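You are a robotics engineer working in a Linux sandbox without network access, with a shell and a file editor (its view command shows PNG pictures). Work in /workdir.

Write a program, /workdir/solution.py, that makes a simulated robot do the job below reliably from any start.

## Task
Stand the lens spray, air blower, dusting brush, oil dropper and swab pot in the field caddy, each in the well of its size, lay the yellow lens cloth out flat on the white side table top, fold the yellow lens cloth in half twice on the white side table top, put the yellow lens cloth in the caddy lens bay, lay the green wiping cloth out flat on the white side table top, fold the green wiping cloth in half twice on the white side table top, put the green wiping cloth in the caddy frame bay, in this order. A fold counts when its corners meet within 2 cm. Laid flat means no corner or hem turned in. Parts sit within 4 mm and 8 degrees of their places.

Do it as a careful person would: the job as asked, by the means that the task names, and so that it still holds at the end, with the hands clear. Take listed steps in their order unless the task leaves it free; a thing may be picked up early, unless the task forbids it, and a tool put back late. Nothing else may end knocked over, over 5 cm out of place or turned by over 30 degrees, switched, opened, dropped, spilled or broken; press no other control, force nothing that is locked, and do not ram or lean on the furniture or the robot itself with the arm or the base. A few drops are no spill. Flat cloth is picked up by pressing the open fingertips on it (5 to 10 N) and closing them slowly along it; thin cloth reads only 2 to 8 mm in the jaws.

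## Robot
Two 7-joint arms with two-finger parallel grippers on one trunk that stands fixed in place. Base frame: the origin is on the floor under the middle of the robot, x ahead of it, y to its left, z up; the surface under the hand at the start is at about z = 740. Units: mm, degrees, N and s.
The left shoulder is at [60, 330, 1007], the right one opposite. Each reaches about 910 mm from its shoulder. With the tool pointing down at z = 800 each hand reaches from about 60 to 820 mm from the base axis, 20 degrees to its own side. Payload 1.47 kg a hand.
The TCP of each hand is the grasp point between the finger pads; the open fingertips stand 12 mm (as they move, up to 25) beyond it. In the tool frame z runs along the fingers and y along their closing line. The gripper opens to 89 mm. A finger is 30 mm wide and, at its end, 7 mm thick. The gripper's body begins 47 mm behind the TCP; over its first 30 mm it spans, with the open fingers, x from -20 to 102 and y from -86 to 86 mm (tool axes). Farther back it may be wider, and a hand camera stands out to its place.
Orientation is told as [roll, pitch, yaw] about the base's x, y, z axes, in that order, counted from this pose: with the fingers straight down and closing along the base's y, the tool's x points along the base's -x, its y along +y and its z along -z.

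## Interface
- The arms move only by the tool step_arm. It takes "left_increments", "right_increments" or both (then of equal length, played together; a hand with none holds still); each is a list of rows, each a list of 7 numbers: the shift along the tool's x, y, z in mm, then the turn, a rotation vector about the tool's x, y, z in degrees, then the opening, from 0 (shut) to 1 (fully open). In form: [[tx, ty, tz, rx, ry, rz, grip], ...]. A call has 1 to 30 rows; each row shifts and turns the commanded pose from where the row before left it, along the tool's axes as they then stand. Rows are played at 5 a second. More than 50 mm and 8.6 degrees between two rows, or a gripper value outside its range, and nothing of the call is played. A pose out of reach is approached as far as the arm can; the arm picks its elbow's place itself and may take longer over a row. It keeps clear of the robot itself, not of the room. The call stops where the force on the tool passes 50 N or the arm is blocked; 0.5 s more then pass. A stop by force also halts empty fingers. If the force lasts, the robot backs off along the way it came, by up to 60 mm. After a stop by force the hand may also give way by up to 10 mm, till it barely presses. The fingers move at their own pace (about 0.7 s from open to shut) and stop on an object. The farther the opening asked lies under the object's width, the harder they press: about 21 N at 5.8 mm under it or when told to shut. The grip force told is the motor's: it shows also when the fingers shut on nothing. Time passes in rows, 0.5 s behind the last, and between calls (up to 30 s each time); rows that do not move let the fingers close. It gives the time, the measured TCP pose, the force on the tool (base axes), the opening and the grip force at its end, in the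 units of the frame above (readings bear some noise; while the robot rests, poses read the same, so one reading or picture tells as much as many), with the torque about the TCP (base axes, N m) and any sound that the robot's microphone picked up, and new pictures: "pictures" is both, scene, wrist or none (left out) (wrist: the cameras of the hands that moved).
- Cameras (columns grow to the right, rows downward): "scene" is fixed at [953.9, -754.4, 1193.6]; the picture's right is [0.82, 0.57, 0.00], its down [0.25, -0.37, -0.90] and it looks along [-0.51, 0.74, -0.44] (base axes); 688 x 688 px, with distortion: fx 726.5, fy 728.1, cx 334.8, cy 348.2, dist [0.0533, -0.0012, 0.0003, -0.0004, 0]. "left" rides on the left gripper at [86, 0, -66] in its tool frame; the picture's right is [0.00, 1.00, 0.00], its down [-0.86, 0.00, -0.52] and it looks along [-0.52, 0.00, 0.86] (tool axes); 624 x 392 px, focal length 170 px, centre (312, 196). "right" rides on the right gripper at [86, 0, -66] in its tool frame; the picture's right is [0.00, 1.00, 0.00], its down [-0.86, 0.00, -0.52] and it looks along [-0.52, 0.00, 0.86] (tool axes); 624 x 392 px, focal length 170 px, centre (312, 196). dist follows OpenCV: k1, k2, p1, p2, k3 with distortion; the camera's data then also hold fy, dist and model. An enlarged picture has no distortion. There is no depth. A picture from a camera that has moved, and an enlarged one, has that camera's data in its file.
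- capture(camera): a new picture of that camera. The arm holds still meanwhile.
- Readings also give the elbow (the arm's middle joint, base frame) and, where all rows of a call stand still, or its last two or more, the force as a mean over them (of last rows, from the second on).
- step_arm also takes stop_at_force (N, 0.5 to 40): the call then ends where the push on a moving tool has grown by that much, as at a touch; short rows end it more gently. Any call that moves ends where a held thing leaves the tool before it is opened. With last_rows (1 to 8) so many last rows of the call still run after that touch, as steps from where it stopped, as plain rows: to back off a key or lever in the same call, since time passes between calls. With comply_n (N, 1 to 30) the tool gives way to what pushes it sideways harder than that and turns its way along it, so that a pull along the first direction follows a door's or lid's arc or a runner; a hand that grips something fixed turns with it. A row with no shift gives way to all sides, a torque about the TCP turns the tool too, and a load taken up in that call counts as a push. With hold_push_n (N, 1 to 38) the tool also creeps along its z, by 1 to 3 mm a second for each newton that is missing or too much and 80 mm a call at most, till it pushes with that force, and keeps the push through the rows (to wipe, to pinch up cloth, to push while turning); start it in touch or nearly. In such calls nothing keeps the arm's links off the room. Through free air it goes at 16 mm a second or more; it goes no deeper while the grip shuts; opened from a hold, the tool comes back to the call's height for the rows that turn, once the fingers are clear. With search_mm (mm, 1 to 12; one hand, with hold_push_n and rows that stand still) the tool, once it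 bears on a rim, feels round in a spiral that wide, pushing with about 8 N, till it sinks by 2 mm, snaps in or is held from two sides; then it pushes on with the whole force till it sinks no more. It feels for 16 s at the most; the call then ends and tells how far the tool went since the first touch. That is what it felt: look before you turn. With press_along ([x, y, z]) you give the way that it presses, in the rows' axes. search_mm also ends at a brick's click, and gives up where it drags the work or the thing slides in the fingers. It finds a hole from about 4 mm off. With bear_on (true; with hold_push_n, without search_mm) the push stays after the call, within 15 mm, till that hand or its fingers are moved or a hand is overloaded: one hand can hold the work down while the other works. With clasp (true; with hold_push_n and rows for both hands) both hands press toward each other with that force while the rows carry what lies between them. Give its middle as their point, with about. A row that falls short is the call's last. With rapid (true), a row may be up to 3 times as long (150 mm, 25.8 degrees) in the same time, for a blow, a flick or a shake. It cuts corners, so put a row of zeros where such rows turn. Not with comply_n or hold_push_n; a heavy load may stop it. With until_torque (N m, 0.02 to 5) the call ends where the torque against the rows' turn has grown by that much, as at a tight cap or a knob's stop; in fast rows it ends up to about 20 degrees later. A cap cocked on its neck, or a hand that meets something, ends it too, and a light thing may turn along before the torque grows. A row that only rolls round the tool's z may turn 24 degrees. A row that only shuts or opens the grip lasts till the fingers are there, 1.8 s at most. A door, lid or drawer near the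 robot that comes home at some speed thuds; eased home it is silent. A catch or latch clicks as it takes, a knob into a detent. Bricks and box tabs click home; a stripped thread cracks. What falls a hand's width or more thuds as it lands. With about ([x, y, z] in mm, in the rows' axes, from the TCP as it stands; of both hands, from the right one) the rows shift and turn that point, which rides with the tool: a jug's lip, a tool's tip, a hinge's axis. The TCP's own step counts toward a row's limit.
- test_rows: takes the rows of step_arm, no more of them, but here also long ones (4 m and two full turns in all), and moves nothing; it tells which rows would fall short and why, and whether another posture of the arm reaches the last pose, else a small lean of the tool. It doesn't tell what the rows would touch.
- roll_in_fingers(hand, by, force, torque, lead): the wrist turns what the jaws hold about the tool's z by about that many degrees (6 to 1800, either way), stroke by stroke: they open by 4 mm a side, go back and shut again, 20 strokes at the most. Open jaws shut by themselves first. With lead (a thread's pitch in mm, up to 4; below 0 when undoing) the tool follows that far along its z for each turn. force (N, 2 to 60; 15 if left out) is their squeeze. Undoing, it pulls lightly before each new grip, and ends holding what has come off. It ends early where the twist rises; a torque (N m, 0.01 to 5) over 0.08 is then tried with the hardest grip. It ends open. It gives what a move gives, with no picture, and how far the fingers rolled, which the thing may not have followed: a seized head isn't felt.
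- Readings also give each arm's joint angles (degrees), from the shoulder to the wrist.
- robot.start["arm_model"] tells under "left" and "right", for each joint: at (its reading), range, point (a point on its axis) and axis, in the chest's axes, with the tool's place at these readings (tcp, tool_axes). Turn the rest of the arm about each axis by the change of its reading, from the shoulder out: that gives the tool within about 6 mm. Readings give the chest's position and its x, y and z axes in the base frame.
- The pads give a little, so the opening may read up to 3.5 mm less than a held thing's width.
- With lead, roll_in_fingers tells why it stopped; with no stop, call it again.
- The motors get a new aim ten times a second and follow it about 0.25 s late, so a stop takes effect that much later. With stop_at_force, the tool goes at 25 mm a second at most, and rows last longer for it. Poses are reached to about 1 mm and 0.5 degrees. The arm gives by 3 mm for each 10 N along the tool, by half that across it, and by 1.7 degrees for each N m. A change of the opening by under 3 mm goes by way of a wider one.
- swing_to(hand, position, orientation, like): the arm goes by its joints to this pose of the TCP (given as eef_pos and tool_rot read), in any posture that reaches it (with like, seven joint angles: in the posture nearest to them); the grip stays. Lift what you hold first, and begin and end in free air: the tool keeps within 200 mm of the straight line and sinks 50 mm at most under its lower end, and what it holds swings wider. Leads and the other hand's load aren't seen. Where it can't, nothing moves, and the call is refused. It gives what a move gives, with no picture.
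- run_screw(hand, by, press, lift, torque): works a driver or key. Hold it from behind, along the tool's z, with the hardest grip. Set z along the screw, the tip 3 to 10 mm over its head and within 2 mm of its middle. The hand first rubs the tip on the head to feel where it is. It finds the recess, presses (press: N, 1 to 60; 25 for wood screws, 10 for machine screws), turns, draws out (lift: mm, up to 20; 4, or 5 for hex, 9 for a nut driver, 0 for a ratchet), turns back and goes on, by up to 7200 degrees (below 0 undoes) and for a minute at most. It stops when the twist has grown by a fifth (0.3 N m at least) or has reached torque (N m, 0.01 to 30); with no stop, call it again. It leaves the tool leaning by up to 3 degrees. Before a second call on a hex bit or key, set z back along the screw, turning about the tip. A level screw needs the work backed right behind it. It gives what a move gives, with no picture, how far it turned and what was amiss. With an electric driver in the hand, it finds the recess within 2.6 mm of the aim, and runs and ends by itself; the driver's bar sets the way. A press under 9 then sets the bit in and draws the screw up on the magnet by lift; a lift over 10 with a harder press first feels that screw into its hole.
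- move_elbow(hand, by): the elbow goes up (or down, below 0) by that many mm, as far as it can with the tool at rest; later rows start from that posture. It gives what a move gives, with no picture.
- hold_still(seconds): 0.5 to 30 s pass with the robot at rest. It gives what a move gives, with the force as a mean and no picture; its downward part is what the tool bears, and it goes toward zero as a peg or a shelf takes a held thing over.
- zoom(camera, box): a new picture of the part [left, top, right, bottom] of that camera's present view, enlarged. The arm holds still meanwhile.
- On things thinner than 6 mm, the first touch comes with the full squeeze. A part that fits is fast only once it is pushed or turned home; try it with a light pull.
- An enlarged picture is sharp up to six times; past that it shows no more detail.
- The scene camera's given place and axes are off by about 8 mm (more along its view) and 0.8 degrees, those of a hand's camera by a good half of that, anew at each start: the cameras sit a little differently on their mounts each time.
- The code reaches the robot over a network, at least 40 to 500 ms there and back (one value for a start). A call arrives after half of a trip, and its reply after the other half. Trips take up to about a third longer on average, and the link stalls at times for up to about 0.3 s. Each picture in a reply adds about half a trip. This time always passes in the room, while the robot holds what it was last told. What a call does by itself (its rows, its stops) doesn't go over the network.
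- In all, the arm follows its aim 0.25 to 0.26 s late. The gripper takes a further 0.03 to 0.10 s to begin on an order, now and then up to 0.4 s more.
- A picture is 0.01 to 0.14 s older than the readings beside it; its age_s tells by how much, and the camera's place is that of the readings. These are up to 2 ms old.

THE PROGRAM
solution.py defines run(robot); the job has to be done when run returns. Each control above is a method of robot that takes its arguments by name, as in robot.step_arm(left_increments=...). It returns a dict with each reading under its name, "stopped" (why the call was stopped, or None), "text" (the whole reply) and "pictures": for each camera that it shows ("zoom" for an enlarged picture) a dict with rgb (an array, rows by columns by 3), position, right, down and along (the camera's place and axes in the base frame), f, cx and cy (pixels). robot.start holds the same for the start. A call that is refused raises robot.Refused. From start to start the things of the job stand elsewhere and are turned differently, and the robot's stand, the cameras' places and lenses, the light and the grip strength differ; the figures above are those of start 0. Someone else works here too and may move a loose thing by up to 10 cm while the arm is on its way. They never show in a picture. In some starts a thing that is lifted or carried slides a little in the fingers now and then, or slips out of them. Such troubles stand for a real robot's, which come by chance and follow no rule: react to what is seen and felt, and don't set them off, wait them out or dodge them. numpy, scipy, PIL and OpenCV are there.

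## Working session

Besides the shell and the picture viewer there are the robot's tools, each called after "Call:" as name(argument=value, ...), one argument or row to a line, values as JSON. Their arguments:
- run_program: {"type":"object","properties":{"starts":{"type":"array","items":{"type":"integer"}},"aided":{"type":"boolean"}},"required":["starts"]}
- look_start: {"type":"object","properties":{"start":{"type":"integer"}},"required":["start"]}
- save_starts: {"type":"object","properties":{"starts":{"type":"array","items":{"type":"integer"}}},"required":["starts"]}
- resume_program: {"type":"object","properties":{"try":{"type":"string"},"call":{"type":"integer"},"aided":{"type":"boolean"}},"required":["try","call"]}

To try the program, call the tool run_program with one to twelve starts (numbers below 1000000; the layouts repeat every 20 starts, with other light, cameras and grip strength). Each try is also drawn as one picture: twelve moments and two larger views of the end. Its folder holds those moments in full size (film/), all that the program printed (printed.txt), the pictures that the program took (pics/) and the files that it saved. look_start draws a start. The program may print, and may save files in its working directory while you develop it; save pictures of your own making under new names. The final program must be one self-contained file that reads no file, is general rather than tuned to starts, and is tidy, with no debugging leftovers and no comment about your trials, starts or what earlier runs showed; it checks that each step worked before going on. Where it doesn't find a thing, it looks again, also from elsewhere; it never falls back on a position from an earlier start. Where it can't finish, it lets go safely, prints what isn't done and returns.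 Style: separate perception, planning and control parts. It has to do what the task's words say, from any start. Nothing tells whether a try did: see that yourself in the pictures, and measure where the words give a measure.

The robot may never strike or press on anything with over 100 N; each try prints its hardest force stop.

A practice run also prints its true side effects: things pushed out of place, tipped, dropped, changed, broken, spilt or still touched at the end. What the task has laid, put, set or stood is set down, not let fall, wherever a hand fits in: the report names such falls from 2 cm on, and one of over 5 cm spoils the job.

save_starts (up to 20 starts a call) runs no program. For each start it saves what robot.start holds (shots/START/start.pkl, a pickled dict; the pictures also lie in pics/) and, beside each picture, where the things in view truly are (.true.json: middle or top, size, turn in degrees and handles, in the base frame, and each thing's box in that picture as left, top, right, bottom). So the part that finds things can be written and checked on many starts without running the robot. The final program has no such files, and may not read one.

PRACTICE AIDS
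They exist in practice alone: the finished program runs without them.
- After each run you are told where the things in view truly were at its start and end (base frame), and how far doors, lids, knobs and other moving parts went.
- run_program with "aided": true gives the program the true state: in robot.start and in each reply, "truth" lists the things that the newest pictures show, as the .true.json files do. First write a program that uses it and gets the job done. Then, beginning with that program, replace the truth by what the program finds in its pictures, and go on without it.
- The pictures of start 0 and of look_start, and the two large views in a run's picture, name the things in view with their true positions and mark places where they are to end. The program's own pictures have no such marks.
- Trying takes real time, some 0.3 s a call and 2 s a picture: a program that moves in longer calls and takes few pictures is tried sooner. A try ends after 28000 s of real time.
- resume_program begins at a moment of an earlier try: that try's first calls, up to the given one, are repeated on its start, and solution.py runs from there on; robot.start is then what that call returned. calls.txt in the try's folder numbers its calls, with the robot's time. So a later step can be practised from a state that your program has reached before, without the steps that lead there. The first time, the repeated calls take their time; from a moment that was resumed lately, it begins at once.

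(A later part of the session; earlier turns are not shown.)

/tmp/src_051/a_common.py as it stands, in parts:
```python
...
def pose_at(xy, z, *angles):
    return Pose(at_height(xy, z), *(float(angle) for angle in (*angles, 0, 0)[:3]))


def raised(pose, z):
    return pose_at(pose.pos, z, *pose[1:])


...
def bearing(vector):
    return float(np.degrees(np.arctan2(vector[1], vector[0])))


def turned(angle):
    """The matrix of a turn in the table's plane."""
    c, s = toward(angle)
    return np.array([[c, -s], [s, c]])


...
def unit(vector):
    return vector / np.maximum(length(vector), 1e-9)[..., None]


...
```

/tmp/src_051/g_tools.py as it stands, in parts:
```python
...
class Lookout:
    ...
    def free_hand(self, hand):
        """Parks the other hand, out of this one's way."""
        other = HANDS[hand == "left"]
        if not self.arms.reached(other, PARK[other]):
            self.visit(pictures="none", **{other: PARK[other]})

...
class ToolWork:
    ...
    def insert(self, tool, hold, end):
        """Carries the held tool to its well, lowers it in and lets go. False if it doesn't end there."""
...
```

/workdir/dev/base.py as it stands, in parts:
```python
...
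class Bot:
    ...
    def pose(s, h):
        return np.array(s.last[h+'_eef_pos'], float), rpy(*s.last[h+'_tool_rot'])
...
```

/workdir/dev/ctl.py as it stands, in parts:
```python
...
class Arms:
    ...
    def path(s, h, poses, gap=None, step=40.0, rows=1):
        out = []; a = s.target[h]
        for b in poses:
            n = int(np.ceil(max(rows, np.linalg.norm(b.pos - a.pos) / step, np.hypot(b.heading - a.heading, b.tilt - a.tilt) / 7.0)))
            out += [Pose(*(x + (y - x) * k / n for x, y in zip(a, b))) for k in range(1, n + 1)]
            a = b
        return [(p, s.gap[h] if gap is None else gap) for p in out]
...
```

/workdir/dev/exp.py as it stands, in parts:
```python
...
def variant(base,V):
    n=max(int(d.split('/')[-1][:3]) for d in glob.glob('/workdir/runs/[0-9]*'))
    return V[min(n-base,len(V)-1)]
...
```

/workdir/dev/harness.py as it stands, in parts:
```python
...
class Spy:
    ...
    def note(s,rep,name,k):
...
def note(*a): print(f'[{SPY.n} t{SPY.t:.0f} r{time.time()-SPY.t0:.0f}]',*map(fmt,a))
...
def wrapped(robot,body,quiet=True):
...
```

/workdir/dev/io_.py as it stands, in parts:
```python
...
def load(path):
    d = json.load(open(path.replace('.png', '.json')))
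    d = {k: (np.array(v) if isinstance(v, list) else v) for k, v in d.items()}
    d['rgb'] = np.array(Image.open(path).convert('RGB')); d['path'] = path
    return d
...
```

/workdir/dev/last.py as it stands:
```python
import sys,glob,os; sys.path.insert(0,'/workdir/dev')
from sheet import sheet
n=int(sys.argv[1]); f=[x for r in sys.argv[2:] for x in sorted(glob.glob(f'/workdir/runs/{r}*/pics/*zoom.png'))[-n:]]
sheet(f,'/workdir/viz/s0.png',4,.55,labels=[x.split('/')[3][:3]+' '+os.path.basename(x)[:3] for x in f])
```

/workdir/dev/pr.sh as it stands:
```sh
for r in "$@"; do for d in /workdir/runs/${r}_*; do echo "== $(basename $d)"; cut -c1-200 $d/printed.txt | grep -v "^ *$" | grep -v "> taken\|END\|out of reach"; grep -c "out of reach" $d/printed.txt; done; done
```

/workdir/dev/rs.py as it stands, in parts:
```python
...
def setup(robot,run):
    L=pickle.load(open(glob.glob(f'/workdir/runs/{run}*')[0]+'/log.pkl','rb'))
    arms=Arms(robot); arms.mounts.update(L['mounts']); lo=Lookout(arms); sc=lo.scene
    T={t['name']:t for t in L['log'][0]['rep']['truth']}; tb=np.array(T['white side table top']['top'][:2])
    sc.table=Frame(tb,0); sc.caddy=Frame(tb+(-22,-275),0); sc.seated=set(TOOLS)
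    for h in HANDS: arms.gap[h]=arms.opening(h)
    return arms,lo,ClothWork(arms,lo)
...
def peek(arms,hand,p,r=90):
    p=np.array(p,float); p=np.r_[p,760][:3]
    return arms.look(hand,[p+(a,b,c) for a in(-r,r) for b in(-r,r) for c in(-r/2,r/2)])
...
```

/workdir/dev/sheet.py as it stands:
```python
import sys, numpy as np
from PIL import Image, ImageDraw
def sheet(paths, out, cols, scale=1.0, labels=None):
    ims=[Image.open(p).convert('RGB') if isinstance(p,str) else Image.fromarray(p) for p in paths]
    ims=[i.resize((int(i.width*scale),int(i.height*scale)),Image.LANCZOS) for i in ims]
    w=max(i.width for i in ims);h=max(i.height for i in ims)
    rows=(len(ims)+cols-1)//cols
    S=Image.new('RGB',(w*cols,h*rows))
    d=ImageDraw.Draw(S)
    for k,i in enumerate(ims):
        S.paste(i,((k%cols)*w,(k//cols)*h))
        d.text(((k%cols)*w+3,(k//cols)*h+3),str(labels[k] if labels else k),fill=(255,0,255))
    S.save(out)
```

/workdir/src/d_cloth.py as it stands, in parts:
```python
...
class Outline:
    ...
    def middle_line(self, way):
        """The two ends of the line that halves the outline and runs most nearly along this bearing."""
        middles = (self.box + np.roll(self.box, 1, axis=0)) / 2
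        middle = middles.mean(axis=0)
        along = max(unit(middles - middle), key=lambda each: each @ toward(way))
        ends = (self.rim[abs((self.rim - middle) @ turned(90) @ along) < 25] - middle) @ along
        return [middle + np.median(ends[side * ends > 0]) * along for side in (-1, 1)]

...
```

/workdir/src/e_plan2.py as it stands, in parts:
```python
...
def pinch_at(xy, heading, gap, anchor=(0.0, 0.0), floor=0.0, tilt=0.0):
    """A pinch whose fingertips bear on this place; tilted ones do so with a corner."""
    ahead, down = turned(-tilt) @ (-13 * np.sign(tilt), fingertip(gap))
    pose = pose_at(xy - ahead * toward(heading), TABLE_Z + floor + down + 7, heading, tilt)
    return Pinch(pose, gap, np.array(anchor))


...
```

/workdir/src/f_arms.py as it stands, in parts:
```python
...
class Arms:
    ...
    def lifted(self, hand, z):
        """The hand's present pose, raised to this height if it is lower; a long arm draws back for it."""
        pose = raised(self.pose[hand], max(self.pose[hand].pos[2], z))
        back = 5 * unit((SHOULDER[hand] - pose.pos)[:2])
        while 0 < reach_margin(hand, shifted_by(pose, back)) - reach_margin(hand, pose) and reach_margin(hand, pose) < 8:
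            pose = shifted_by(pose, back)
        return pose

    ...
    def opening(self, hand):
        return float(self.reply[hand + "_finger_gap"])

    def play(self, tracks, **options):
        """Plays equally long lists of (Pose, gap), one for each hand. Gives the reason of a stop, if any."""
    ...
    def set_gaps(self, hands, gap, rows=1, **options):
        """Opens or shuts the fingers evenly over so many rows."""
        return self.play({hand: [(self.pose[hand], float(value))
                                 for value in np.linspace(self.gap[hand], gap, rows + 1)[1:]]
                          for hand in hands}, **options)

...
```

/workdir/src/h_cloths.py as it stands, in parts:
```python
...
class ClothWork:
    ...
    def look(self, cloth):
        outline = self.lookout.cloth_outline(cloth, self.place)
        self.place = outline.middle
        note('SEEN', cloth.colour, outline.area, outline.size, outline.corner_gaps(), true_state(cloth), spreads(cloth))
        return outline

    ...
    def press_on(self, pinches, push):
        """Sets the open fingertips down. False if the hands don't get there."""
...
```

```bash
cd /workdir; sh dev/pr.sh 059 | cut -c1-170; python3 dev/last.py 5 059; python3 - <<'E'
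import pickle,numpy as np
L=pickle.load(open('/workdir/runs/071_start155/log.pkl','rb'))['log']
for e in L[205:219]: r=e['rep']; print(e['n'],e['name'],r.get('left_eef_pos'),r.get('left_elbow'),r.get('left_joint angles'))
E
grep -n "def clearance" -A32 src/e_plan.py; grep -n "def hand_points\|def hand_body\|def fingertip" -A16 src/*.py | cut -d- -f3- | head -60
```

```text
== 059_start148
[2 t350 r2] SEEN yellow 31489 [127.3,254.6] [4.1,0.0,1.4,6.0] open 0.5 top 751.0 [[432,201,741],[426,-44,746],[427,-50,741],[436,201,741]] PAIRS 8
[2 t350 r2] ends [554.6,74.1] [429.0,77.9]
[7 t360 r11] at [-0.7,-0.3,0.8] [0.8,0.5,-0.3]
[9 t366 r27] pinched right 2.60 [536.4,75.3,768.9]
[18 t380 r72] at [-0.1,0.3,0.1] [0.6,0.1,0.6]
[21 t389 r98] pinched left 2.70 [450.2,76.6,770.1]
[23 t391 r109] hang sp 45/48 open 0.11 top 915.0 [[437,88,796],[440,43,813],[426,49,798],[441,80,789]]
[38 t404 r158]   lean left 4.71 52.84 8.02 False
[41 t407 r171]   lean left 7.38 41.65 14.90 False
[44 t411 r194]   release ((3.20 [430.9,2.2,774.4]) (2.10 [515.0,3.2,772.5]))
[54 t429 r226] SEEN yellow 15990 [126.0,140.6] [7.5,5.5,15.0,3.7] open 0.25 top 773.0 [[391,64,742],[435,39,741],[394,69,741],[389,63,741]] SP 52/52
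[54 t429 r226] RESULT 52/52
16
205 step_arm [444.8, 82.2, 767.5] [100.1, 124.3, 1215.7] [-86.8, -40.8, 110.7, 134.2, 87.2, 57.1, 55.6]
206 step_arm [445.9, 82.5, 769.8] [95.9, 122.7, 1218.3] [-86.7, -40.6, 110.3, 134.1, 86.7, 57.3, 55.6]
207 move_elbow [445.6, 82.0, 769.8] [116.9, 164.9, 1247.0] [-94.6, -30.5, 120.3, 134.4, 80.5, 47.1, 56.7]
208 step_arm [443.5, 81.5, 792.8] [105.9, 179.3, 1260.3] [-90.3, -26.6, 115.6, 135.4, 75.2, 46.6, 60.8]
209 step_arm [444.5, 82.3, 835.3] [96.5, 215.3, 1282.0] [-82.0, -18.7, 106.5, 136.1, 63.9, 45.1, 69.3]
210 move_elbow [444.6, 82.1, 835.3] [90.2, 205.7, 1276.0] [-80.3, -21.2, 104.3, 135.8, 66.1, 47.3, 68.1]
211 step_arm [446.3, 82.8, 894.8] [68.2, 236.0, 1288.2] [-60.9, -17.4, 82.4, 134.2, 54.9, 51.7, 77.2]
212 move_elbow [446.1, 82.4, 893.8] [56.4, 206.7, 1280.3] [-64.0, -23.8, 83.7, 133.5, 60.4, 56.8, 73.8]
213 step_arm [253.3, 90.5, 928.2] [-172.9, 233.2, 1164.9] [-14.6, -64.7, 44.9, 161.4, 66.4, 79.8, 84.2]
214 move_elbow [253.4, 90.4, 928.2] [-149.8, 309.2, 1213.3] [2.0, -53.4, 34.5, 162.9, 56.7, 64.7, 91.6]
215 step_arm [186.8, 94.5, 928.4] [-206.9, 359.3, 1136.0] [12.9, -72.2, 33.2, 170.4, 56.6, 73.7, 102.7]
216 capture None None None
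217 step_arm [192.4, 96.0, 932.0] [-169.4, 422.0, 1172.2] [26.1, -66.0, 22.8, 171.7, 46.0, 62.2, 111.2]
218 step_arm [192.5, 95.8, 931.9] [-169.4, 422.0, 1172.2] [26.1, -65.8, 22.8, 171.6, 46.0, 62.2, 111.3]
182:def clearance(pose, gap, blocks, least=0.0):
183-    """How far the gripper stays from the blocks when it comes down to this pose, if over the least."""
184-    points = placed(gripper_skin(round(gap)), pose)
185-    nearest = 40.0
186-    for block in blocks:
187-        low = points[points[:, 2] < block.top + nearest]
188-        if len(low) and level_gap(block, pose.pos) < 330:
189-            nearest = min(nearest, np.hypot(np.maximum(level_gap(block, low), 0),
190-                                            np.maximum(low[:, 2] - block.top, 0)).min())
191-            if nearest <= least:
192-                break
193-    return float(nearest)
194-
195-
196-def low_route(start, end, load, blocks):
197-    """Poses from above start to above end, as low as keeps the hand and its load (in tool axes) clear."""
198-    skin = np.vstack([load, gripper_skin(round(np.ptp(load[:, 1])))[::2]])
199-    count = int(max(length((end.pos - start.pos)[:2]) / 20, abs(end.heading - start.heading) / 6,
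200-                    abs(end.tilt - start.tilt) / 6)) + 2
201-    route = [Pose(*(a + share * (b - a) for a, b in zip(start, end)))
202-             for share in np.linspace(0, 1, count)]
203-    heights = []
204-    for pose in route:
205-        points = placed(skin, pose)
206-        lift = max(TABLE_Z + 8 - points[:, 2].min(), 8.0)
207-        for block in blocks:
208-            if block.top < TABLE_Z + 200 and level_gap(block, pose.pos) < 330:
209-                lift = max(lift, (block.top - points[level_gap(block, points) < 16, 2]).max(initial=0))
210-        heights.append(pose.pos[2] + lift + 14)
211-    heights = ndimage.maximum_filter1d(heights, 3, mode="nearest")
212-    heights = np.minimum(np.maximum.accumulate(heights), np.maximum.accumulate(heights[::-1])[::-1])
213-    return [raised(pose, z) for pose, z in zip(route, heights)]
214-
src/a_common.py:129:def fingertip(gap):
    """How far the fingertips stand beyond the TCP at this opening."""
    return float(np.sqrt(55.0 ** 2 - (gap / 2 - 9.0) ** 2) - 30.0)


def gripper_boxes(gap):
    """The gripper as boxes (low corner, high corner) in tool axes; the first four are fingers."""
    half, tip = gap / 2, fingertip(gap)
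    boxes = []
    for x, y0, y1, z0, z1 in ((15, half, half + 7, tip - 10, tip),
                              (16, half, half + 14, tip - 42, tip - 10),
                              (16, half - 3, half + 34, tip - 72, tip - 40),
                              (8, 0, half + 42, -100, tip - 60)):
        boxes += [((-x, y0, z0), (x, y1, z1)), ((-x, -y1, z0), (x, -y0, z1))]
    boxes += [((-22, -54, -80), (22, 54, -47)), ((-38, -54, -150), (38, 54, -80)),
              ((-60, -22, -122), (-30, 22, -78)), ((70, -16, -100), (108, 16, -62)),
              ((-45, -45, -260), (45, 45, -150))]
```

View /workdir/viz/s0.png

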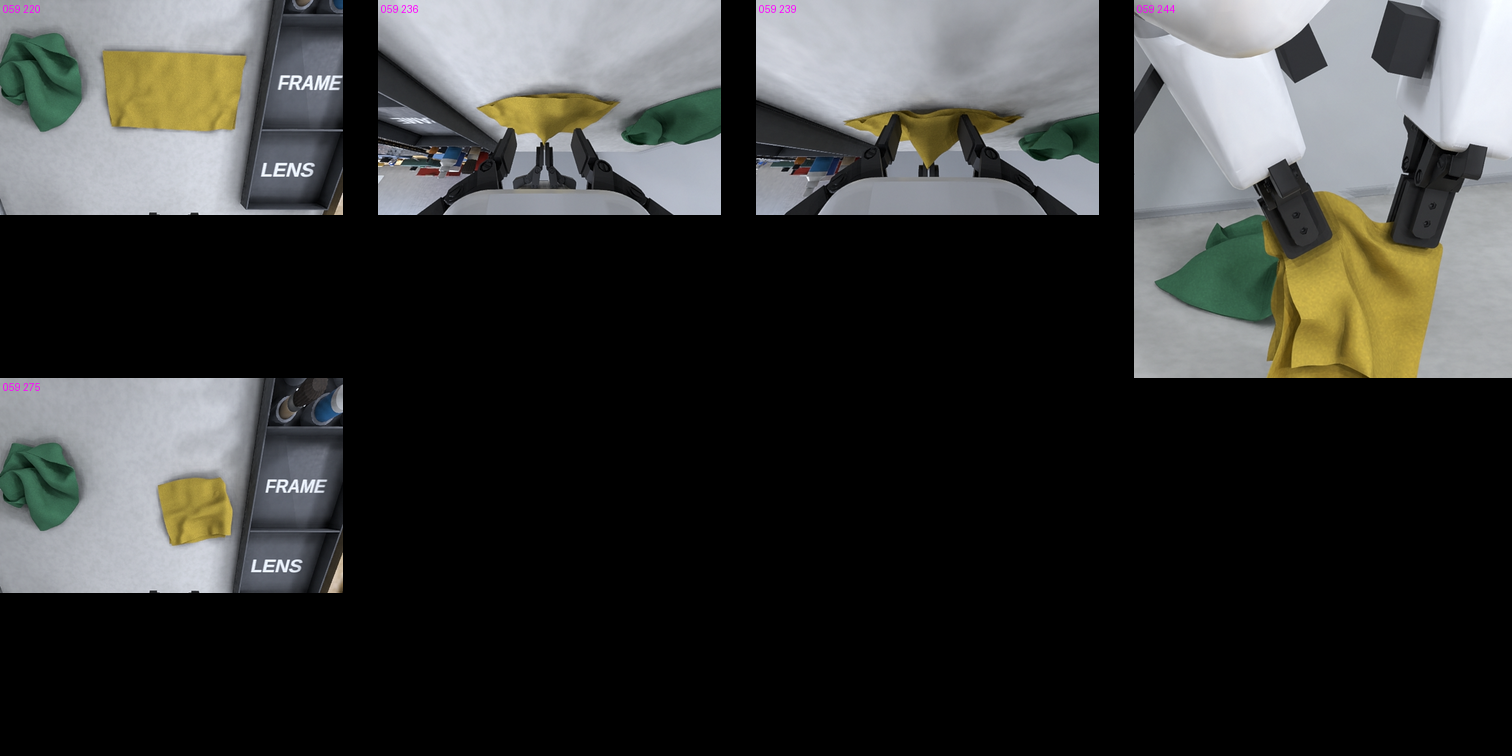

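```bash
cd /workdir; cat >> dev/lab2.py <<'E'
def try_pinch(w,c,xy,heading,tilt,gap,push,hand='right',lift=25,rate=5,roll=0.,undo=True):
    arms=w.arms; pin=pinch_at(xy,heading,gap,tilt=tilt); p=pin.pose._replace(roll=roll)
    arms.go(hand,raised(arms.pose[hand],max(arms.pose[hand].pos[2],815)),raised(p,815),raised(p,p.pos[2]+12),p,gap=gap,rest=1)
    arms.set_gaps([hand],gap,3,hold_push_n=push)
    arms.play({hand:[(arms.pose[hand],g) for g in [*np.linspace(gap,8,int(gap/rate)+1)[1:],0,0,0,0]]},hold_push_n=push)
    g=arms.opening(hand); q=arms.pose[hand]
    if lift:
        arms.go(hand,raised(q,q.pos[2]+lift),step=15,rest=1); peek(arms,hand,np.r_[xy,752],35); g2=arms.opening(hand)
    note('TRY',tilt,gap,push,'gap',g,g2 if lift else '')
    if undo:
        arms.go(hand,raised(q,q.pos[2]+2),step=15); arms.set_gaps([hand],0.,1,hold_push_n=4.)
        arms.play({hand:[(arms.pose[hand],g) for g in np.linspace(5,gap+6,12)]},hold_push_n=4.)
        arms.go(hand,raised(arms.pose[hand],815))
E
cat > solution.py <<'E'
import sys; sys.path.insert(0,'/workdir/dev')
from lab2 import *
def body(robot):
    arms,lo,w=setup(robot,'071_start160'); c=CLOTHS[0]; w.place=np.array([465.,-10]); lo.free_hand('right')
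    V=variant(72,[[[(-25,56,14,12),(-25,56,6,3),(0,56,8,0)],[(-40,56,6,8),(-25,56,2.5,12),(-10,56,8,1)],[(-25,80,6,8),(-8,56,8,-5),(-25,36,6,8)]]])
    for row in V:
        o=w.look(c); fold,hems=o.middle_line(90.); u=unit(hems-fold); v=turned(90)@u
        for (t,g,p,inset),off in zip(row,(-70,0,70)):
            e=hems+off*v; d=(o.rim[abs((o.rim-e)@v)<28]-e)@u; e=e+u*np.median(d[d>-60]); note('inset',inset)
            try_pinch(w,c,e-inset*u,bearing(u),t,float(g),float(p))
    w.look(c)
def run(robot): wrapped(robot,body)
E
```

```text
(no output)
```

Call:
resume_program(
  try="071_start160",
  call=146,
  aided=true,
)

```text
start 160: the program ran to its end; ended at 652 s after 326 calls; force stops 0; side effects: none; picture: runs/072_start160/film.png
truly, at the start (base frame, mm): dusting brush middle [456.0, 71.0, 785.0], turned 96.0 degrees; lens spray middle [407.0, -5.0, 790.0], turned -105.0 degrees; oil dropper middle [397.0, 150.0, 772.0], turned -116.0 degrees; air blower middle [592.0, 2.0, 799.0], turned -49.0 degrees; swab pot middle [536.0, 107.0, 780.0], turned -38.0 degrees; yellow lens cloth middle [467.0, 313.0, 755.0], its own corners [[390.0, 346.0, 741.0], [441.0, 320.0, 741.0], [547.0, 216.0, 741.0], [405.0, 313.0, 760.0]], 27% lying open; white side table top top [610.0, 98.0, 740.0], turned -90.0 degrees; caddy lens bay top [444.0, -177.0, 744.0], turned -90.0 degrees; green wiping cloth middle [615.0, 322.0, 757.0], its own corners [[648.0, 371.0, 741.0], [671.0, 303.0, 742.0], [655.0, 305.0, 780.0], [521.0, 347.0, 741.0]], 26% lying open; caddy frame bay top [609.0, -177.0, 744.0], turned -90.0 degrees; field caddy middle [588.0, -177.0, 757.0], turned -90.0 degrees; stub aerial middle [545.0, -349.0, 795.0], turned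 -90.0 degrees; green key cap middle [383.0, -365.0, 775.0], turned -90.0 degrees; stub aerial middle [545.0, -393.0, 795.0], turned -90.0 degrees; round cell middle [433.0, -415.0, 781.0], turned -90.0 degrees; round cell middle [485.0, -415.0, 781.0], turned -90.0 degrees
truly, at the end (base frame, mm): dusting brush middle [714.0, -116.0, 789.0], turned 53.0 degrees; lens spray middle [713.0, -175.0, 793.0], turned -137.0 degrees; oil dropper middle [711.0, -235.0, 776.0], turned -164.0 degrees; air blower middle [777.0, -133.0, 803.0], turned -67.0 degrees; swab pot middle [777.0, -219.0, 784.0], turned -87.0 degrees; yellow lens cloth middle [480.0, -13.0, 743.0], its own corners [[361.0, 52.0, 744.0], [602.0, 44.0, 741.0], [612.0, 35.0, 741.0], [363.0, 48.0, 742.0]], 48% lying open; white side table top top [610.0, 98.0, 740.0], turned -90.0 degrees; caddy lens bay top [441.0, -169.0, 744.0], turned -91.0 degrees; green wiping cloth middle [615.0, 322.0, 757.0], its own corners [[648.0, 371.0, 741.0], [671.0, 303.0, 742.0], [655.0, 305.0, 780.0], [521.0, 347.0, 741.0]], 26% lying open; caddy frame bay top [606.0, -173.0, 744.0], turned -91.0 degrees; green key cap middle [383.0, -365.0, 775.0], turned -90.0 degrees; red key cap middle [383.0, -415.0, 775.0], turned -90.0 degrees; round cell middle [433.0, -415.0, 781.0], turned -90.0 degrees; round cell middle [485.0, -415.0, 781.0], turned -90.0 degrees; menu knob middle [383.0, -467.0, 778.0], turned -90.0 degrees; stub aerial middle [545.0, -349.0, 795.0], turned -90.0 degrees
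truly, parts that move: bench scale tare button slides from 0 (shut) to 2 (open) mm: -0 at the start, -0 to -0 on the way, -0 at the end
```

```bash
cd /workdir; sh dev/pr.sh 072 | grep -v untwist; python3 dev/last.py 13 072
```

```text
== 072_start160
[4 t302 r7] SEEN yellow 31739 [128.6,255.7] [4.7,0.0,1.2,4.2] open 0.5 top 751.0 [[336,49,743],[584,55,742],[591,49,741],[344,47,741]] PAIRS 9
[4 t302 r7] inset 12
[17 t321 r24] TRY -25 56.00 14.00 gap 0.00 0.00
[21 t327 r31] inset 3
[30 t343 r67] TRY -25 56.00 6.00 gap 2.80 2.80
[34 t350 r87] inset 0
  [45] STOP: stopped in row 3 (right hand): the held thing left the tool; the commanded pose is now the measured one
[46 t364 r106] TRY 0 56.00 8.00 gap 0.00 0.00
[135 t443 r214] SEEN yellow 24382 [128.2,256.6] [5.2,7.4,1.4,0.0] open 0.51 top 752.0 [[335,49,744],[577,58,742],[586,54,741],[337,45,741]] PAIRS 10
[135 t443 r214] inset 8
[145 t456 r238] TRY -40 56.00 6.00 gap 0.00 0.00
[149 t465 r275] inset 12
[162 t478 r287] TRY -25 56.00 2.50 gap 0.00 0.00
[168 t486 r294] inset 1
[187 t504 r309] TRY -10 56.00 8.00 gap 0.00 0.00
  [197] STOP: stopped in row 1 (left hand): the arm was blocked (arm near the other arm); the commanded pose is now the measured one
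  [215] STOP: stopped in row 1 (left hand): the arm was blocked (arm near the other arm); the commanded pose is now the measured one
  [233] STOP: stopped in row 1 (left hand): the arm was blocked (arm near the other arm); the commanded pose is now the measured one
  [251] STOP: stopped in row 1 (left hand): the arm was blocked (arm near the other arm); the commanded pose is now the measured one
[252 t557 r360] SEEN yellow 16050 [102.5,260.4] [0.0,14.4,9.7,1.4] open 0.5 top 753.0 [[347,43,744],[592,57,742],[600,54,741],[349,39,741]] PAIRS 9
[252 t557 r360] inset 8
[258 t571 r390] TRY -25 80.00 6.00 gap 8.30 8.30
[262 t583 r420] inset -5
[269 t593 r441] TRY -8 56.00 8.00 gap 9.60 9.30
[273 t599 r457] inset 8
[283 t610 r467] TRY -25 36.00 6.00 gap 0.00 0.00
[317 t652 r509] SEEN yellow 30950 [128.7,254.6] [4.8,0.0,8.7,6.5] open 0.48 top 755.0 [[361,52,744],[602,44,741],[612,35,741],[363,48,742]] PAIRS 13
280
```

View /workdir/viz/s0.png

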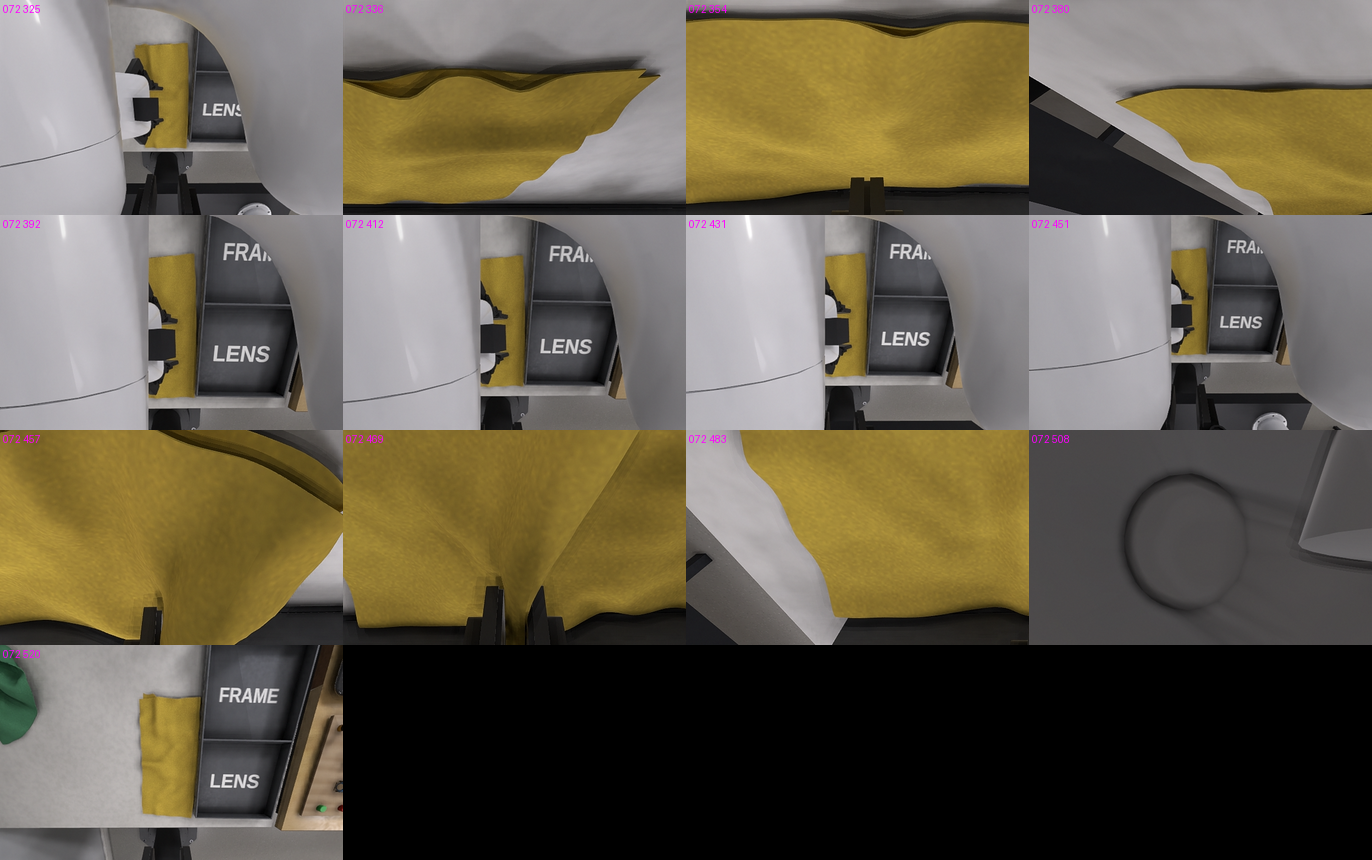

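```bash
cd /workdir; sed -i 's/peek(arms,hand,np.r_\[xy,752\],35)/peek(arms,hand,np.r_[xy+8*toward(heading),755],30)/' dev/lab2.py; cat > solution.py <<'E'
import sys; sys.path.insert(0,'/workdir/dev')
from lab2 import *
def body(robot):
    arms,lo,w=setup(robot,'071_start160'); c=CLOTHS[0]; w.place=np.array([465.,-10])
    V=variant(73,[[[(-25,56,14,12),(-25,56,6,3),(0,56,8,0)],[(-38,56,6,8),(-25,56,2.5,12),(-10,56,8,1)],[(-25,80,6,8),(-8,56,8,-5),(-25,36,6,8)]]])
    for row in V:
        o=w.look(c); fold,hems=o.middle_line(90.); u=unit(hems-fold); v=turned(90)@u; lo.free_hand('left')
        arms.go('left',arms.lifted('left',900),pose_at(hems,900,90,-20))
        for (t,g,p,inset),off in zip(row,(-70,0,60)):
            e=hems+off*v; d=(o.rim[abs((o.rim-e)@v)<28]-e)@u; e=e+u*np.median(d[d>-60]); note('inset',inset)
            try_pinch(w,c,e-inset*u,bearing(u),t,float(g),float(p),hand='left')
    w.look(c)
def run(robot): wrapped(robot,body)
E
grep -n "def free_hand" -A14 src/g_tools.py; grep -n "def cloth_outline" -A32 src/g_tools.py; grep -n "def visit" -A22 src/g_tools.py
```

```text
24:    def free_hand(self, hand):
25-        """Parks the other hand, out of this one's way."""
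26-        other = HANDS[hand == "left"]
27-        if not self.arms.reached(other, PARK[other]):
28-            self.visit(pictures="none", **{other: PARK[other]})
29-
30-    def first_look(self):
31-        """Calibrates the hand cameras and finds the table, the caddy and the tools."""
32-        arms, scene = self.arms, self.scene
33-        views = arms.views()
34-        side = {hand: np.sign(arms.pose[hand].heading) for hand in HANDS}
35-        inward = (max(arms.position("left")[0], 500), min(arms.position("left")[1], 280))
36-        arms.go("left", pose_at(inward, 1020, 150 * side["left"]))
37-        arms.lean_elbow("left", np.mean(LEFT_LEAN))
38-        for left, right in ((((460, 270), 980, 90 * side["left"]), ((440, -110), 960, 95 * side["right"])),
124:    def cloth_outline(self, cloth, place):
125-        """Looks at a cloth from straight above, beginning where it is believed to be."""
126-        arms, scene, best = self.arms, self.scene, None
127-        for count in range(4):
128-            by_caddy = scene.caddy.to_local(place)[1] < CADDY_SIZE[1] / 2
129-            hand, other = HANDS[::-1] if by_caddy else HANDS
130-            pose = viewing_pose(place, 290 if by_caddy else 370, 0, 10)
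131-            pose.pos[1] = min(pose.pos[1], scene.table.origin[1] + TABLE_SIZE[1] / 2 - 120)
132-            while reach_margin(hand, pose) < 10 and pose.pos[0] > 400:
133-                pose.pos[0] -= 20
134-            self.visit(None, "none", **{hand: pose, other: PARK[other]})
135-            frame = place + box_corners((260 if by_caddy else 360) + 80 * count)
136-            view = arms.look(hand, at_height(frame, TABLE_Z))
137-            outline, whole = find_outline(view, cloth, scene.table,
138-                                          at_height(place, TABLE_Z + 2 + CADDY_FLOOR * by_caddy))
139-            if outline is not None and whole and length(outline.middle - place) < 70:
140-                return outline
141-            best = outline or best
142-            place = self.find_cloth(cloth)[0] if outline is None else outline.middle
143-        if best is None:
144-            raise Trouble(f"the {cloth.name} was not found")
145-        return best
146-
147-    def circle_round(self, spot):
148-        """Enlarged pictures of a spot from three sides."""
149-        hand = "left" if spot[1] > 0 and length((spot - SHOULDER["right"])[:2]) > 720 else "right"
150-        ahead, views = bearing(spot - SHOULDER[hand]), []
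151-        self.free_hand(hand)
152-        for turn in (180, -70, 70):
153-            pose = viewing_pose(spot[:2] + 85 * toward(ahead + turn), 295, ahead)
154-            pose.pos[1] = min(pose.pos[1], PARK["left"].pos[1])
155-            while reach_margin(hand, pose) < 10 and length(pose.pos[:2]) > 500:
156-                pose.pos[:2] -= 20 * toward(ahead)
14:    def visit(self, gap=None, pictures="wrist", **poses):
15-        """Takes the empty hands up and over to these poses and gives the pictures from there."""
16-        arms = self.arms
17-        arms.follow({hand: [arms.lifted(hand, HOVER_Z), pose] for hand, pose in poses.items()},
18-                    gap=gap, rest=3, pictures=pictures)
19-        views = arms.views()
20-        if "right" in poses:
21-            arms.untwist_right_arm()
22-        return views
23-
24-    def free_hand(self, hand):
25-        """Parks the other hand, out of this one's way."""
26-        other = HANDS[hand == "left"]
27-        if not self.arms.reached(other, PARK[other]):
28-            self.visit(pictures="none", **{other: PARK[other]})
29-
30-    def first_look(self):
31-        """Calibrates the hand cameras and finds the table, the caddy and the tools."""
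32-        arms, scene = self.arms, self.scene
33-        views = arms.views()
34-        side = {hand: np.sign(arms.pose[hand].heading) for hand in HANDS}
35-        inward = (max(arms.position("left")[0], 500), min(arms.position("left")[1], 280))
36-        arms.go("left", pose_at(inward, 1020, 150 * side["left"]))
```

Call:
resume_program(
  try="071_start160",
  call=146,
  aided=true,
)

```text
start 160: the program ran to its end; ended at 476 s after 93 calls; force stops 0; side effects: none; picture: runs/073_start160/film.png
truly, at the start (base frame, mm): dusting brush middle [456.0, 71.0, 785.0], turned 96.0 degrees; lens spray middle [407.0, -5.0, 790.0], turned -105.0 degrees; oil dropper middle [397.0, 150.0, 772.0], turned -116.0 degrees; air blower middle [592.0, 2.0, 799.0], turned -49.0 degrees; swab pot middle [536.0, 107.0, 780.0], turned -38.0 degrees; yellow lens cloth middle [467.0, 313.0, 755.0], its own corners [[390.0, 346.0, 741.0], [441.0, 320.0, 741.0], [547.0, 216.0, 741.0], [405.0, 313.0, 760.0]], 27% lying open; white side table top top [610.0, 98.0, 740.0], turned -90.0 degrees; caddy lens bay top [444.0, -177.0, 744.0], turned -90.0 degrees; green wiping cloth middle [615.0, 322.0, 757.0], its own corners [[648.0, 371.0, 741.0], [671.0, 303.0, 742.0], [655.0, 305.0, 780.0], [521.0, 347.0, 741.0]], 26% lying open; caddy frame bay top [609.0, -177.0, 744.0], turned -90.0 degrees; field caddy middle [588.0, -177.0, 757.0], turned -90.0 degrees; stub aerial middle [545.0, -349.0, 795.0], turned -90.0 degrees; green key cap middle [383.0, -365.0, 775.0], turned -90.0 degrees; stub aerial middle [545.0, -393.0, 795.0], turned -90.0 degrees; round cell middle [433.0, -415.0, 781.0], turned -90.0 degrees; round cell middle [485.0, -415.0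, 781.0], turned -90.0 degrees
truly, at the end (base frame, mm): dusting brush middle [714.0, -119.0, 789.0], turned 55.0 degrees; lens spray middle [715.0, -178.0, 793.0], turned -135.0 degrees; oil dropper middle [715.0, -238.0, 776.0], turned -162.0 degrees; air blower middle [779.0, -135.0, 803.0], turned -65.0 degrees; swab pot middle [780.0, -220.0, 784.0], turned -86.0 degrees; yellow lens cloth middle [450.0, 7.0, 744.0], its own corners [[358.0, 87.0, 742.0], [567.0, 54.0, 745.0], [578.0, 50.0, 741.0], [343.0, 79.0, 741.0]], 48% lying open; white side table top top [610.0, 98.0, 740.0], turned -90.0 degrees; caddy lens bay top [444.0, -180.0, 744.0], turned -90.0 degrees; green wiping cloth middle [615.0, 322.0, 757.0], its own corners [[648.0, 371.0, 741.0], [671.0, 303.0, 742.0], [655.0, 305.0, 780.0], [521.0, 347.0, 741.0]], 26% lying open; caddy frame bay top [609.0, -179.0, 744.0], turned -90.0 degrees; green key cap middle [383.0, -365.0, 775.0], turned -90.0 degrees; red key cap middle [383.0, -415.0, 775.0], turned -90.0 degrees; round cell middle [433.0, -415.0, 781.0], turned -90.0 degrees; round cell middle [485.0, -415.0, 781.0], turned -90.0 degrees; menu knob middle [383.0, -467.0, 778.0], turned -90.0 degrees; stub aerial middle [545.0, -349.0, 795.0], turned -90.0 degrees
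```

```bash
cd /workdir; sh dev/pr.sh 073 | grep -v untwist; python3 dev/last.py 13 073
```

```text
== 073_start160
[2 t296 r2] SEEN yellow 31734 [128.9,255.4] [4.3,1.5,0.0,4.0] open 0.5 top 751.0 [[336,49,743],[584,55,742],[591,49,741],[344,47,741]] PAIRS 9
[3 t300 r4] inset 12
[8 t308 r23] TRY -25 56.00 14.00 gap 3.00 3.00
[12 t314 r38] inset 3
[17 t324 r82] TRY -25 56.00 6.00 gap 2.00 2.00
[21 t337 r114] inset 0
[26 t346 r138] TRY 0 56.00 8.00 gap 2.90 2.90
[32 t356 r160] SEEN yellow 30125 [131.0,255.0] [4.3,2.5,8.8,14.3] open 0.48 top 758.0 [[338,57,744],[561,59,744],[569,57,741],[343,56,742]] PAIRS 9
[33 t360 r165] inset 8
[38 t369 r192] TRY -38 56.00 6.00 gap 3.60 3.60
[42 t376 r206] inset 12
[47 t386 r233] TRY -25 56.00 2.50 gap 3.10 3.10
[51 t393 r258] inset 1
[56 t401 r295] TRY -10 56.00 8.00 gap 7.70 7.20
[62 t411 r318] SEEN yellow 30934 [131.0,259.7] [0.0,2.9,5.5,11.3] open 0.48 top 758.0 [[343,71,744],[566,49,743],[575,47,741],[329,65,743]] PAIRS 15
[63 t415 r320] inset 8
[68 t427 r349] TRY -25 80.00 6.00 gap 3.10 3.10
[72 t436 r371] inset -5
[77 t449 r406] TRY -8 56.00 8.00 gap 4.10 4.10
[81 t455 r423] inset 8
[87 t465 r447] TRY -25 36.00 6.00 gap 1.70 1.70
[93 t476 r465] SEEN yellow 30315 [130.8,260.8] [0.0,4.1,7.6,19.6] open 0.48 top 764.0 [[358,87,742],[567,54,745],[578,50,741],[343,79,741]] PAIRS 17
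0
```

View /workdir/viz/s0.png

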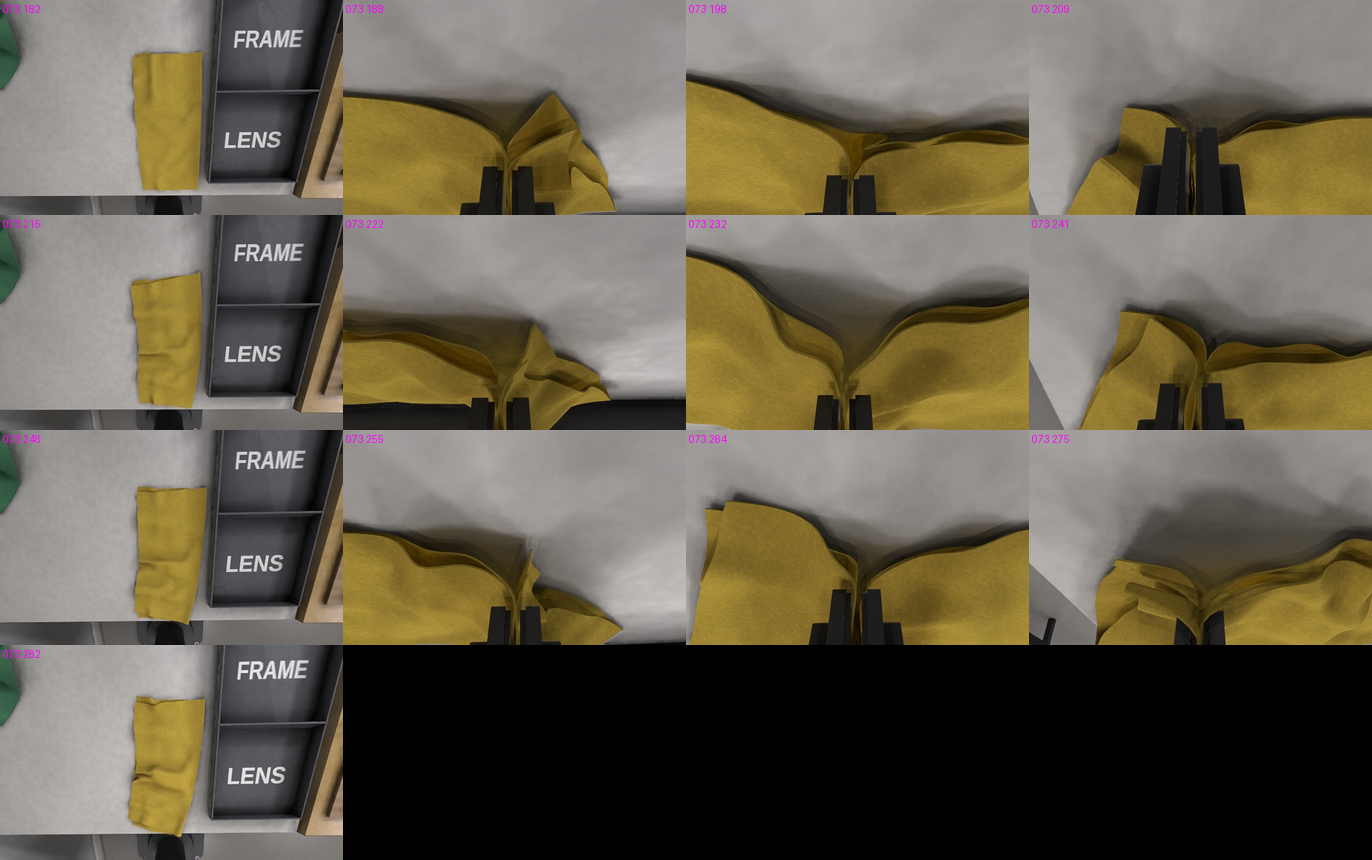

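```bash
cd /workdir; cat >> dev/lab2.py <<'E'
def slip_test(w,c,o,push,gap,tl,tr,inset,rate=5,seq=0):
    arms=w.arms; fold,hems=o.middle_line(90.); a=unit(hems-fold); C0=tc(c)
    P={'left':pinch_at(hems-inset*a,bearing(a),gap,tilt=tl),'right':pinch_at(fold+10*a,bearing(-a),gap,tilt=tr)}
    w.press_on(P,push); G=[*np.linspace(gap,8,int(gap/rate)+1)[1:],0,0,0,0]
    if seq:
        arms.play({'right':[(arms.pose['right'],g) for g in G]},hold_push_n=push)
        if seq>1: arms.go('right',raised(arms.pose['right'],arms.pose['right'].pos[2]+seq))
        arms.set_gaps(['left'],gap,3,hold_push_n=push); arms.play({'left':[(arms.pose['left'],g) for g in G]},hold_push_n=push)
    else: arms.play({h:[(arms.pose[h],g) for g in G] for h in HANDS},hold_push_n=push)
    arms.look('left'); note('MOVED',(push,gap,tl,tr,inset,rate,seq),[arms.opening(h) for h in HANDS],np.round(tc(c)-C0)[:,:2].astype(int))
E
cat > solution.py <<'E'
import sys; sys.path.insert(0,'/workdir/dev')
from lab2 import *
def body(robot):
    arms,lo,w=setup(robot,'071_start160'); c=CLOTHS[0]; w.place=np.array([465.,-10]); o=w.look(c)
    slip_test(w,c,o,*variant(74,[(6.,56.,-25,-15,12),(16.,56.,-25,-15,12),(10.,56.,-8,-30,-4),(10.,56.,-25,-15,16,5,1),(10.,38.,-20,-20,12,2.5)]))
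def run(robot): wrapped(robot,body)
E
```

```text
(no output)
```

Call:
resume_program(
  try="071_start160",
  call=146,
  aided=true,
)

```text
start 160: the program ran to its end; ended at 314 s after 7 calls; force stops 0; side effects: lens cloth is still touched; picture: runs/074_start160/film.png
truly, at the start (base frame, mm): dusting brush middle [456.0, 71.0, 785.0], turned 96.0 degrees; lens spray middle [407.0, -5.0, 790.0], turned -105.0 degrees; oil dropper middle [397.0, 150.0, 772.0], turned -116.0 degrees; air blower middle [592.0, 2.0, 799.0], turned -49.0 degrees; swab pot middle [536.0, 107.0, 780.0], turned -38.0 degrees; yellow lens cloth middle [467.0, 313.0, 755.0], its own corners [[390.0, 346.0, 741.0], [441.0, 320.0, 741.0], [547.0, 216.0, 741.0], [405.0, 313.0, 760.0]], 27% lying open; white side table top top [610.0, 98.0, 740.0], turned -90.0 degrees; caddy lens bay top [444.0, -177.0, 744.0], turned -90.0 degrees; green wiping cloth middle [615.0, 322.0, 757.0], its own corners [[648.0, 371.0, 741.0], [671.0, 303.0, 742.0], [655.0, 305.0, 780.0], [521.0, 347.0, 741.0]], 26% lying open; caddy frame bay top [609.0, -177.0, 744.0], turned -90.0 degrees; field caddy middle [588.0, -177.0, 757.0], turned -90.0 degrees; stub aerial middle [545.0, -349.0, 795.0], turned -90.0 degrees; green key cap middle [383.0, -365.0, 775.0], turned -90.0 degrees; stub aerial middle [545.0, -393.0, 795.0], turned -90.0 degrees; round cell middle [433.0, -415.0, 781.0], turned -90.0 degrees; round cell middle [485.0, -415.0, 781.0], turned -90.0 degrees
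truly, at the end (base frame, mm): dusting brush middle [714.0, -119.0, 789.0], turned 55.0 degrees; lens spray middle [715.0, -178.0, 793.0], turned -135.0 degrees; oil dropper middle [715.0, -238.0, 776.0], turned -162.0 degrees; air blower middle [779.0, -135.0, 803.0], turned -65.0 degrees; swab pot middle [780.0, -220.0, 784.0], turned -86.0 degrees; yellow lens cloth middle [466.0, -10.0, 744.0], its own corners [[362.0, 47.0, 744.0], [566.0, 49.0, 742.0], [574.0, 44.0, 741.0], [369.0, 45.0, 741.0]], 40% lying open; white side table top top [610.0, 98.0, 740.0], turned -90.0 degrees; caddy lens bay top [444.0, -180.0, 744.0], turned -90.0 degrees; green wiping cloth middle [615.0, 322.0, 757.0], its own corners [[648.0, 371.0, 741.0], [671.0, 303.0, 742.0], [655.0, 305.0, 780.0], [521.0, 347.0, 741.0]], 26% lying open; caddy frame bay top [609.0, -179.0, 744.0], turned -90.0 degrees; field caddy middle [588.0, -179.0, 757.0], turned -90.0 degrees; stub aerial middle [545.0, -349.0, 795.0], turned -90.0 degrees; green key cap middle [383.0, -365.0, 775.0], turned -90.0 degrees; stub aerial middle [545.0, -393.0, 795.0], turned -90.0 degrees; cell holder middle [465.0, -415.0, 771.0], turned -90.0 degrees; round cell middle [485.0, -415.0, 781.0], turned -90.0 degrees
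```

Call:
resume_program(
  try="071_start160",
  call=146,
  aided=true,
)

```text
start 160: the program ran to its end; ended at 319 s after 7 calls; force stops 0; side effects: lens cloth is still touched; picture: runs/075_start160/film.png
truly, at the start (base frame, mm): dusting brush middle [456.0, 71.0, 785.0], turned 96.0 degrees; lens spray middle [407.0, -5.0, 790.0], turned -105.0 degrees; oil dropper middle [397.0, 150.0, 772.0], turned -116.0 degrees; air blower middle [592.0, 2.0, 799.0], turned -49.0 degrees; swab pot middle [536.0, 107.0, 780.0], turned -38.0 degrees; yellow lens cloth middle [467.0, 313.0, 755.0], its own corners [[390.0, 346.0, 741.0], [441.0, 320.0, 741.0], [547.0, 216.0, 741.0], [405.0, 313.0, 760.0]], 27% lying open; white side table top top [610.0, 98.0, 740.0], turned -90.0 degrees; caddy lens bay top [444.0, -177.0, 744.0], turned -90.0 degrees; green wiping cloth middle [615.0, 322.0, 757.0], its own corners [[648.0, 371.0, 741.0], [671.0, 303.0, 742.0], [655.0, 305.0, 780.0], [521.0, 347.0, 741.0]], 26% lying open; caddy frame bay top [609.0, -177.0, 744.0], turned -90.0 degrees; field caddy middle [588.0, -177.0, 757.0], turned -90.0 degrees; stub aerial middle [545.0, -349.0, 795.0], turned -90.0 degrees; green key cap middle [383.0, -365.0, 775.0], turned -90.0 degrees; stub aerial middle [545.0, -393.0, 795.0], turned -90.0 degrees; round cell middle [433.0, -415.0, 781.0], turned -90.0 degrees; round cell middle [485.0, -415.0, 781.0], turned -90.0 degrees
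truly, at the end (base frame, mm): dusting brush middle [714.0, -119.0, 789.0], turned 55.0 degrees; lens spray middle [715.0, -178.0, 793.0], turned -135.0 degrees; oil dropper middle [715.0, -238.0, 776.0], turned -162.0 degrees; air blower middle [779.0, -135.0, 803.0], turned -65.0 degrees; swab pot middle [780.0, -220.0, 784.0], turned -86.0 degrees; yellow lens cloth middle [469.0, -7.0, 745.0], its own corners [[373.0, 55.0, 741.0], [564.0, 53.0, 742.0], [570.0, 50.0, 741.0], [390.0, 51.0, 741.0]], 38% lying open; white side table top top [610.0, 98.0, 740.0], turned -90.0 degrees; caddy lens bay top [444.0, -180.0, 744.0], turned -90.0 degrees; green wiping cloth middle [615.0, 322.0, 757.0], its own corners [[648.0, 371.0, 741.0], [671.0, 303.0, 742.0], [655.0, 305.0, 780.0], [521.0, 347.0, 741.0]], 26% lying open; caddy frame bay top [609.0, -179.0, 744.0], turned -90.0 degrees; field caddy middle [588.0, -179.0, 757.0], turned -90.0 degrees; stub aerial middle [545.0, -349.0, 795.0], turned -90.0 degrees; green key cap middle [383.0, -365.0, 775.0], turned -90.0 degrees; stub aerial middle [545.0, -393.0, 795.0], turned -90.0 degrees; cell holder middle [465.0, -415.0, 771.0], turned -90.0 degrees; round cell middle [485.0, -415.0, 781.0], turned -90.0 degrees
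```

Call:
resume_program(
  try="071_start160",
  call=146,
  aided=true,
)

```text
start 160: the program ran to its end; ended at 312 s after 7 calls; force stops 0; side effects: lens cloth is still touched; picture: runs/076_start160/film.png
truly, at the start (base frame, mm): dusting brush middle [456.0, 71.0, 785.0], turned 96.0 degrees; lens spray middle [407.0, -5.0, 790.0], turned -105.0 degrees; oil dropper middle [397.0, 150.0, 772.0], turned -116.0 degrees; air blower middle [592.0, 2.0, 799.0], turned -49.0 degrees; swab pot middle [536.0, 107.0, 780.0], turned -38.0 degrees; yellow lens cloth middle [467.0, 313.0, 755.0], its own corners [[390.0, 346.0, 741.0], [441.0, 320.0, 741.0], [547.0, 216.0, 741.0], [405.0, 313.0, 760.0]], 27% lying open; white side table top top [610.0, 98.0, 740.0], turned -90.0 degrees; caddy lens bay top [444.0, -177.0, 744.0], turned -90.0 degrees; green wiping cloth middle [615.0, 322.0, 757.0], its own corners [[648.0, 371.0, 741.0], [671.0, 303.0, 742.0], [655.0, 305.0, 780.0], [521.0, 347.0, 741.0]], 26% lying open; caddy frame bay top [609.0, -177.0, 744.0], turned -90.0 degrees; field caddy middle [588.0, -177.0, 757.0], turned -90.0 degrees; stub aerial middle [545.0, -349.0, 795.0], turned -90.0 degrees; green key cap middle [383.0, -365.0, 775.0], turned -90.0 degrees; stub aerial middle [545.0, -393.0, 795.0], turned -90.0 degrees; round cell middle [433.0, -415.0, 781.0], turned -90.0 degrees; round cell middle [485.0, -415.0, 781.0], turned -90.0 degrees
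truly, at the end (base frame, mm): dusting brush middle [714.0, -119.0, 789.0], turned 55.0 degrees; lens spray middle [715.0, -178.0, 793.0], turned -135.0 degrees; oil dropper middle [715.0, -238.0, 776.0], turned -162.0 degrees; air blower middle [779.0, -135.0, 803.0], turned -65.0 degrees; swab pot middle [780.0, -220.0, 784.0], turned -86.0 degrees; yellow lens cloth middle [466.0, -6.0, 744.0], its own corners [[363.0, 52.0, 744.0], [563.0, 54.0, 743.0], [576.0, 46.0, 741.0], [369.0, 50.0, 741.0]], 41% lying open; white side table top top [610.0, 98.0, 740.0], turned -90.0 degrees; caddy lens bay top [444.0, -180.0, 744.0], turned -90.0 degrees; green wiping cloth middle [615.0, 322.0, 757.0], its own corners [[648.0, 371.0, 741.0], [671.0, 303.0, 742.0], [655.0, 305.0, 780.0], [521.0, 347.0, 741.0]], 26% lying open; caddy frame bay top [609.0, -179.0, 744.0], turned -90.0 degrees; field caddy middle [588.0, -179.0, 757.0], turned -90.0 degrees; stub aerial middle [545.0, -349.0, 795.0], turned -90.0 degrees; green key cap middle [383.0, -365.0, 775.0], turned -90.0 degrees; stub aerial middle [545.0, -393.0, 795.0], turned -90.0 degrees; cell holder middle [465.0, -415.0, 771.0], turned -90.0 degrees; round cell middle [485.0, -415.0, 781.0], turned -90.0 degrees
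```

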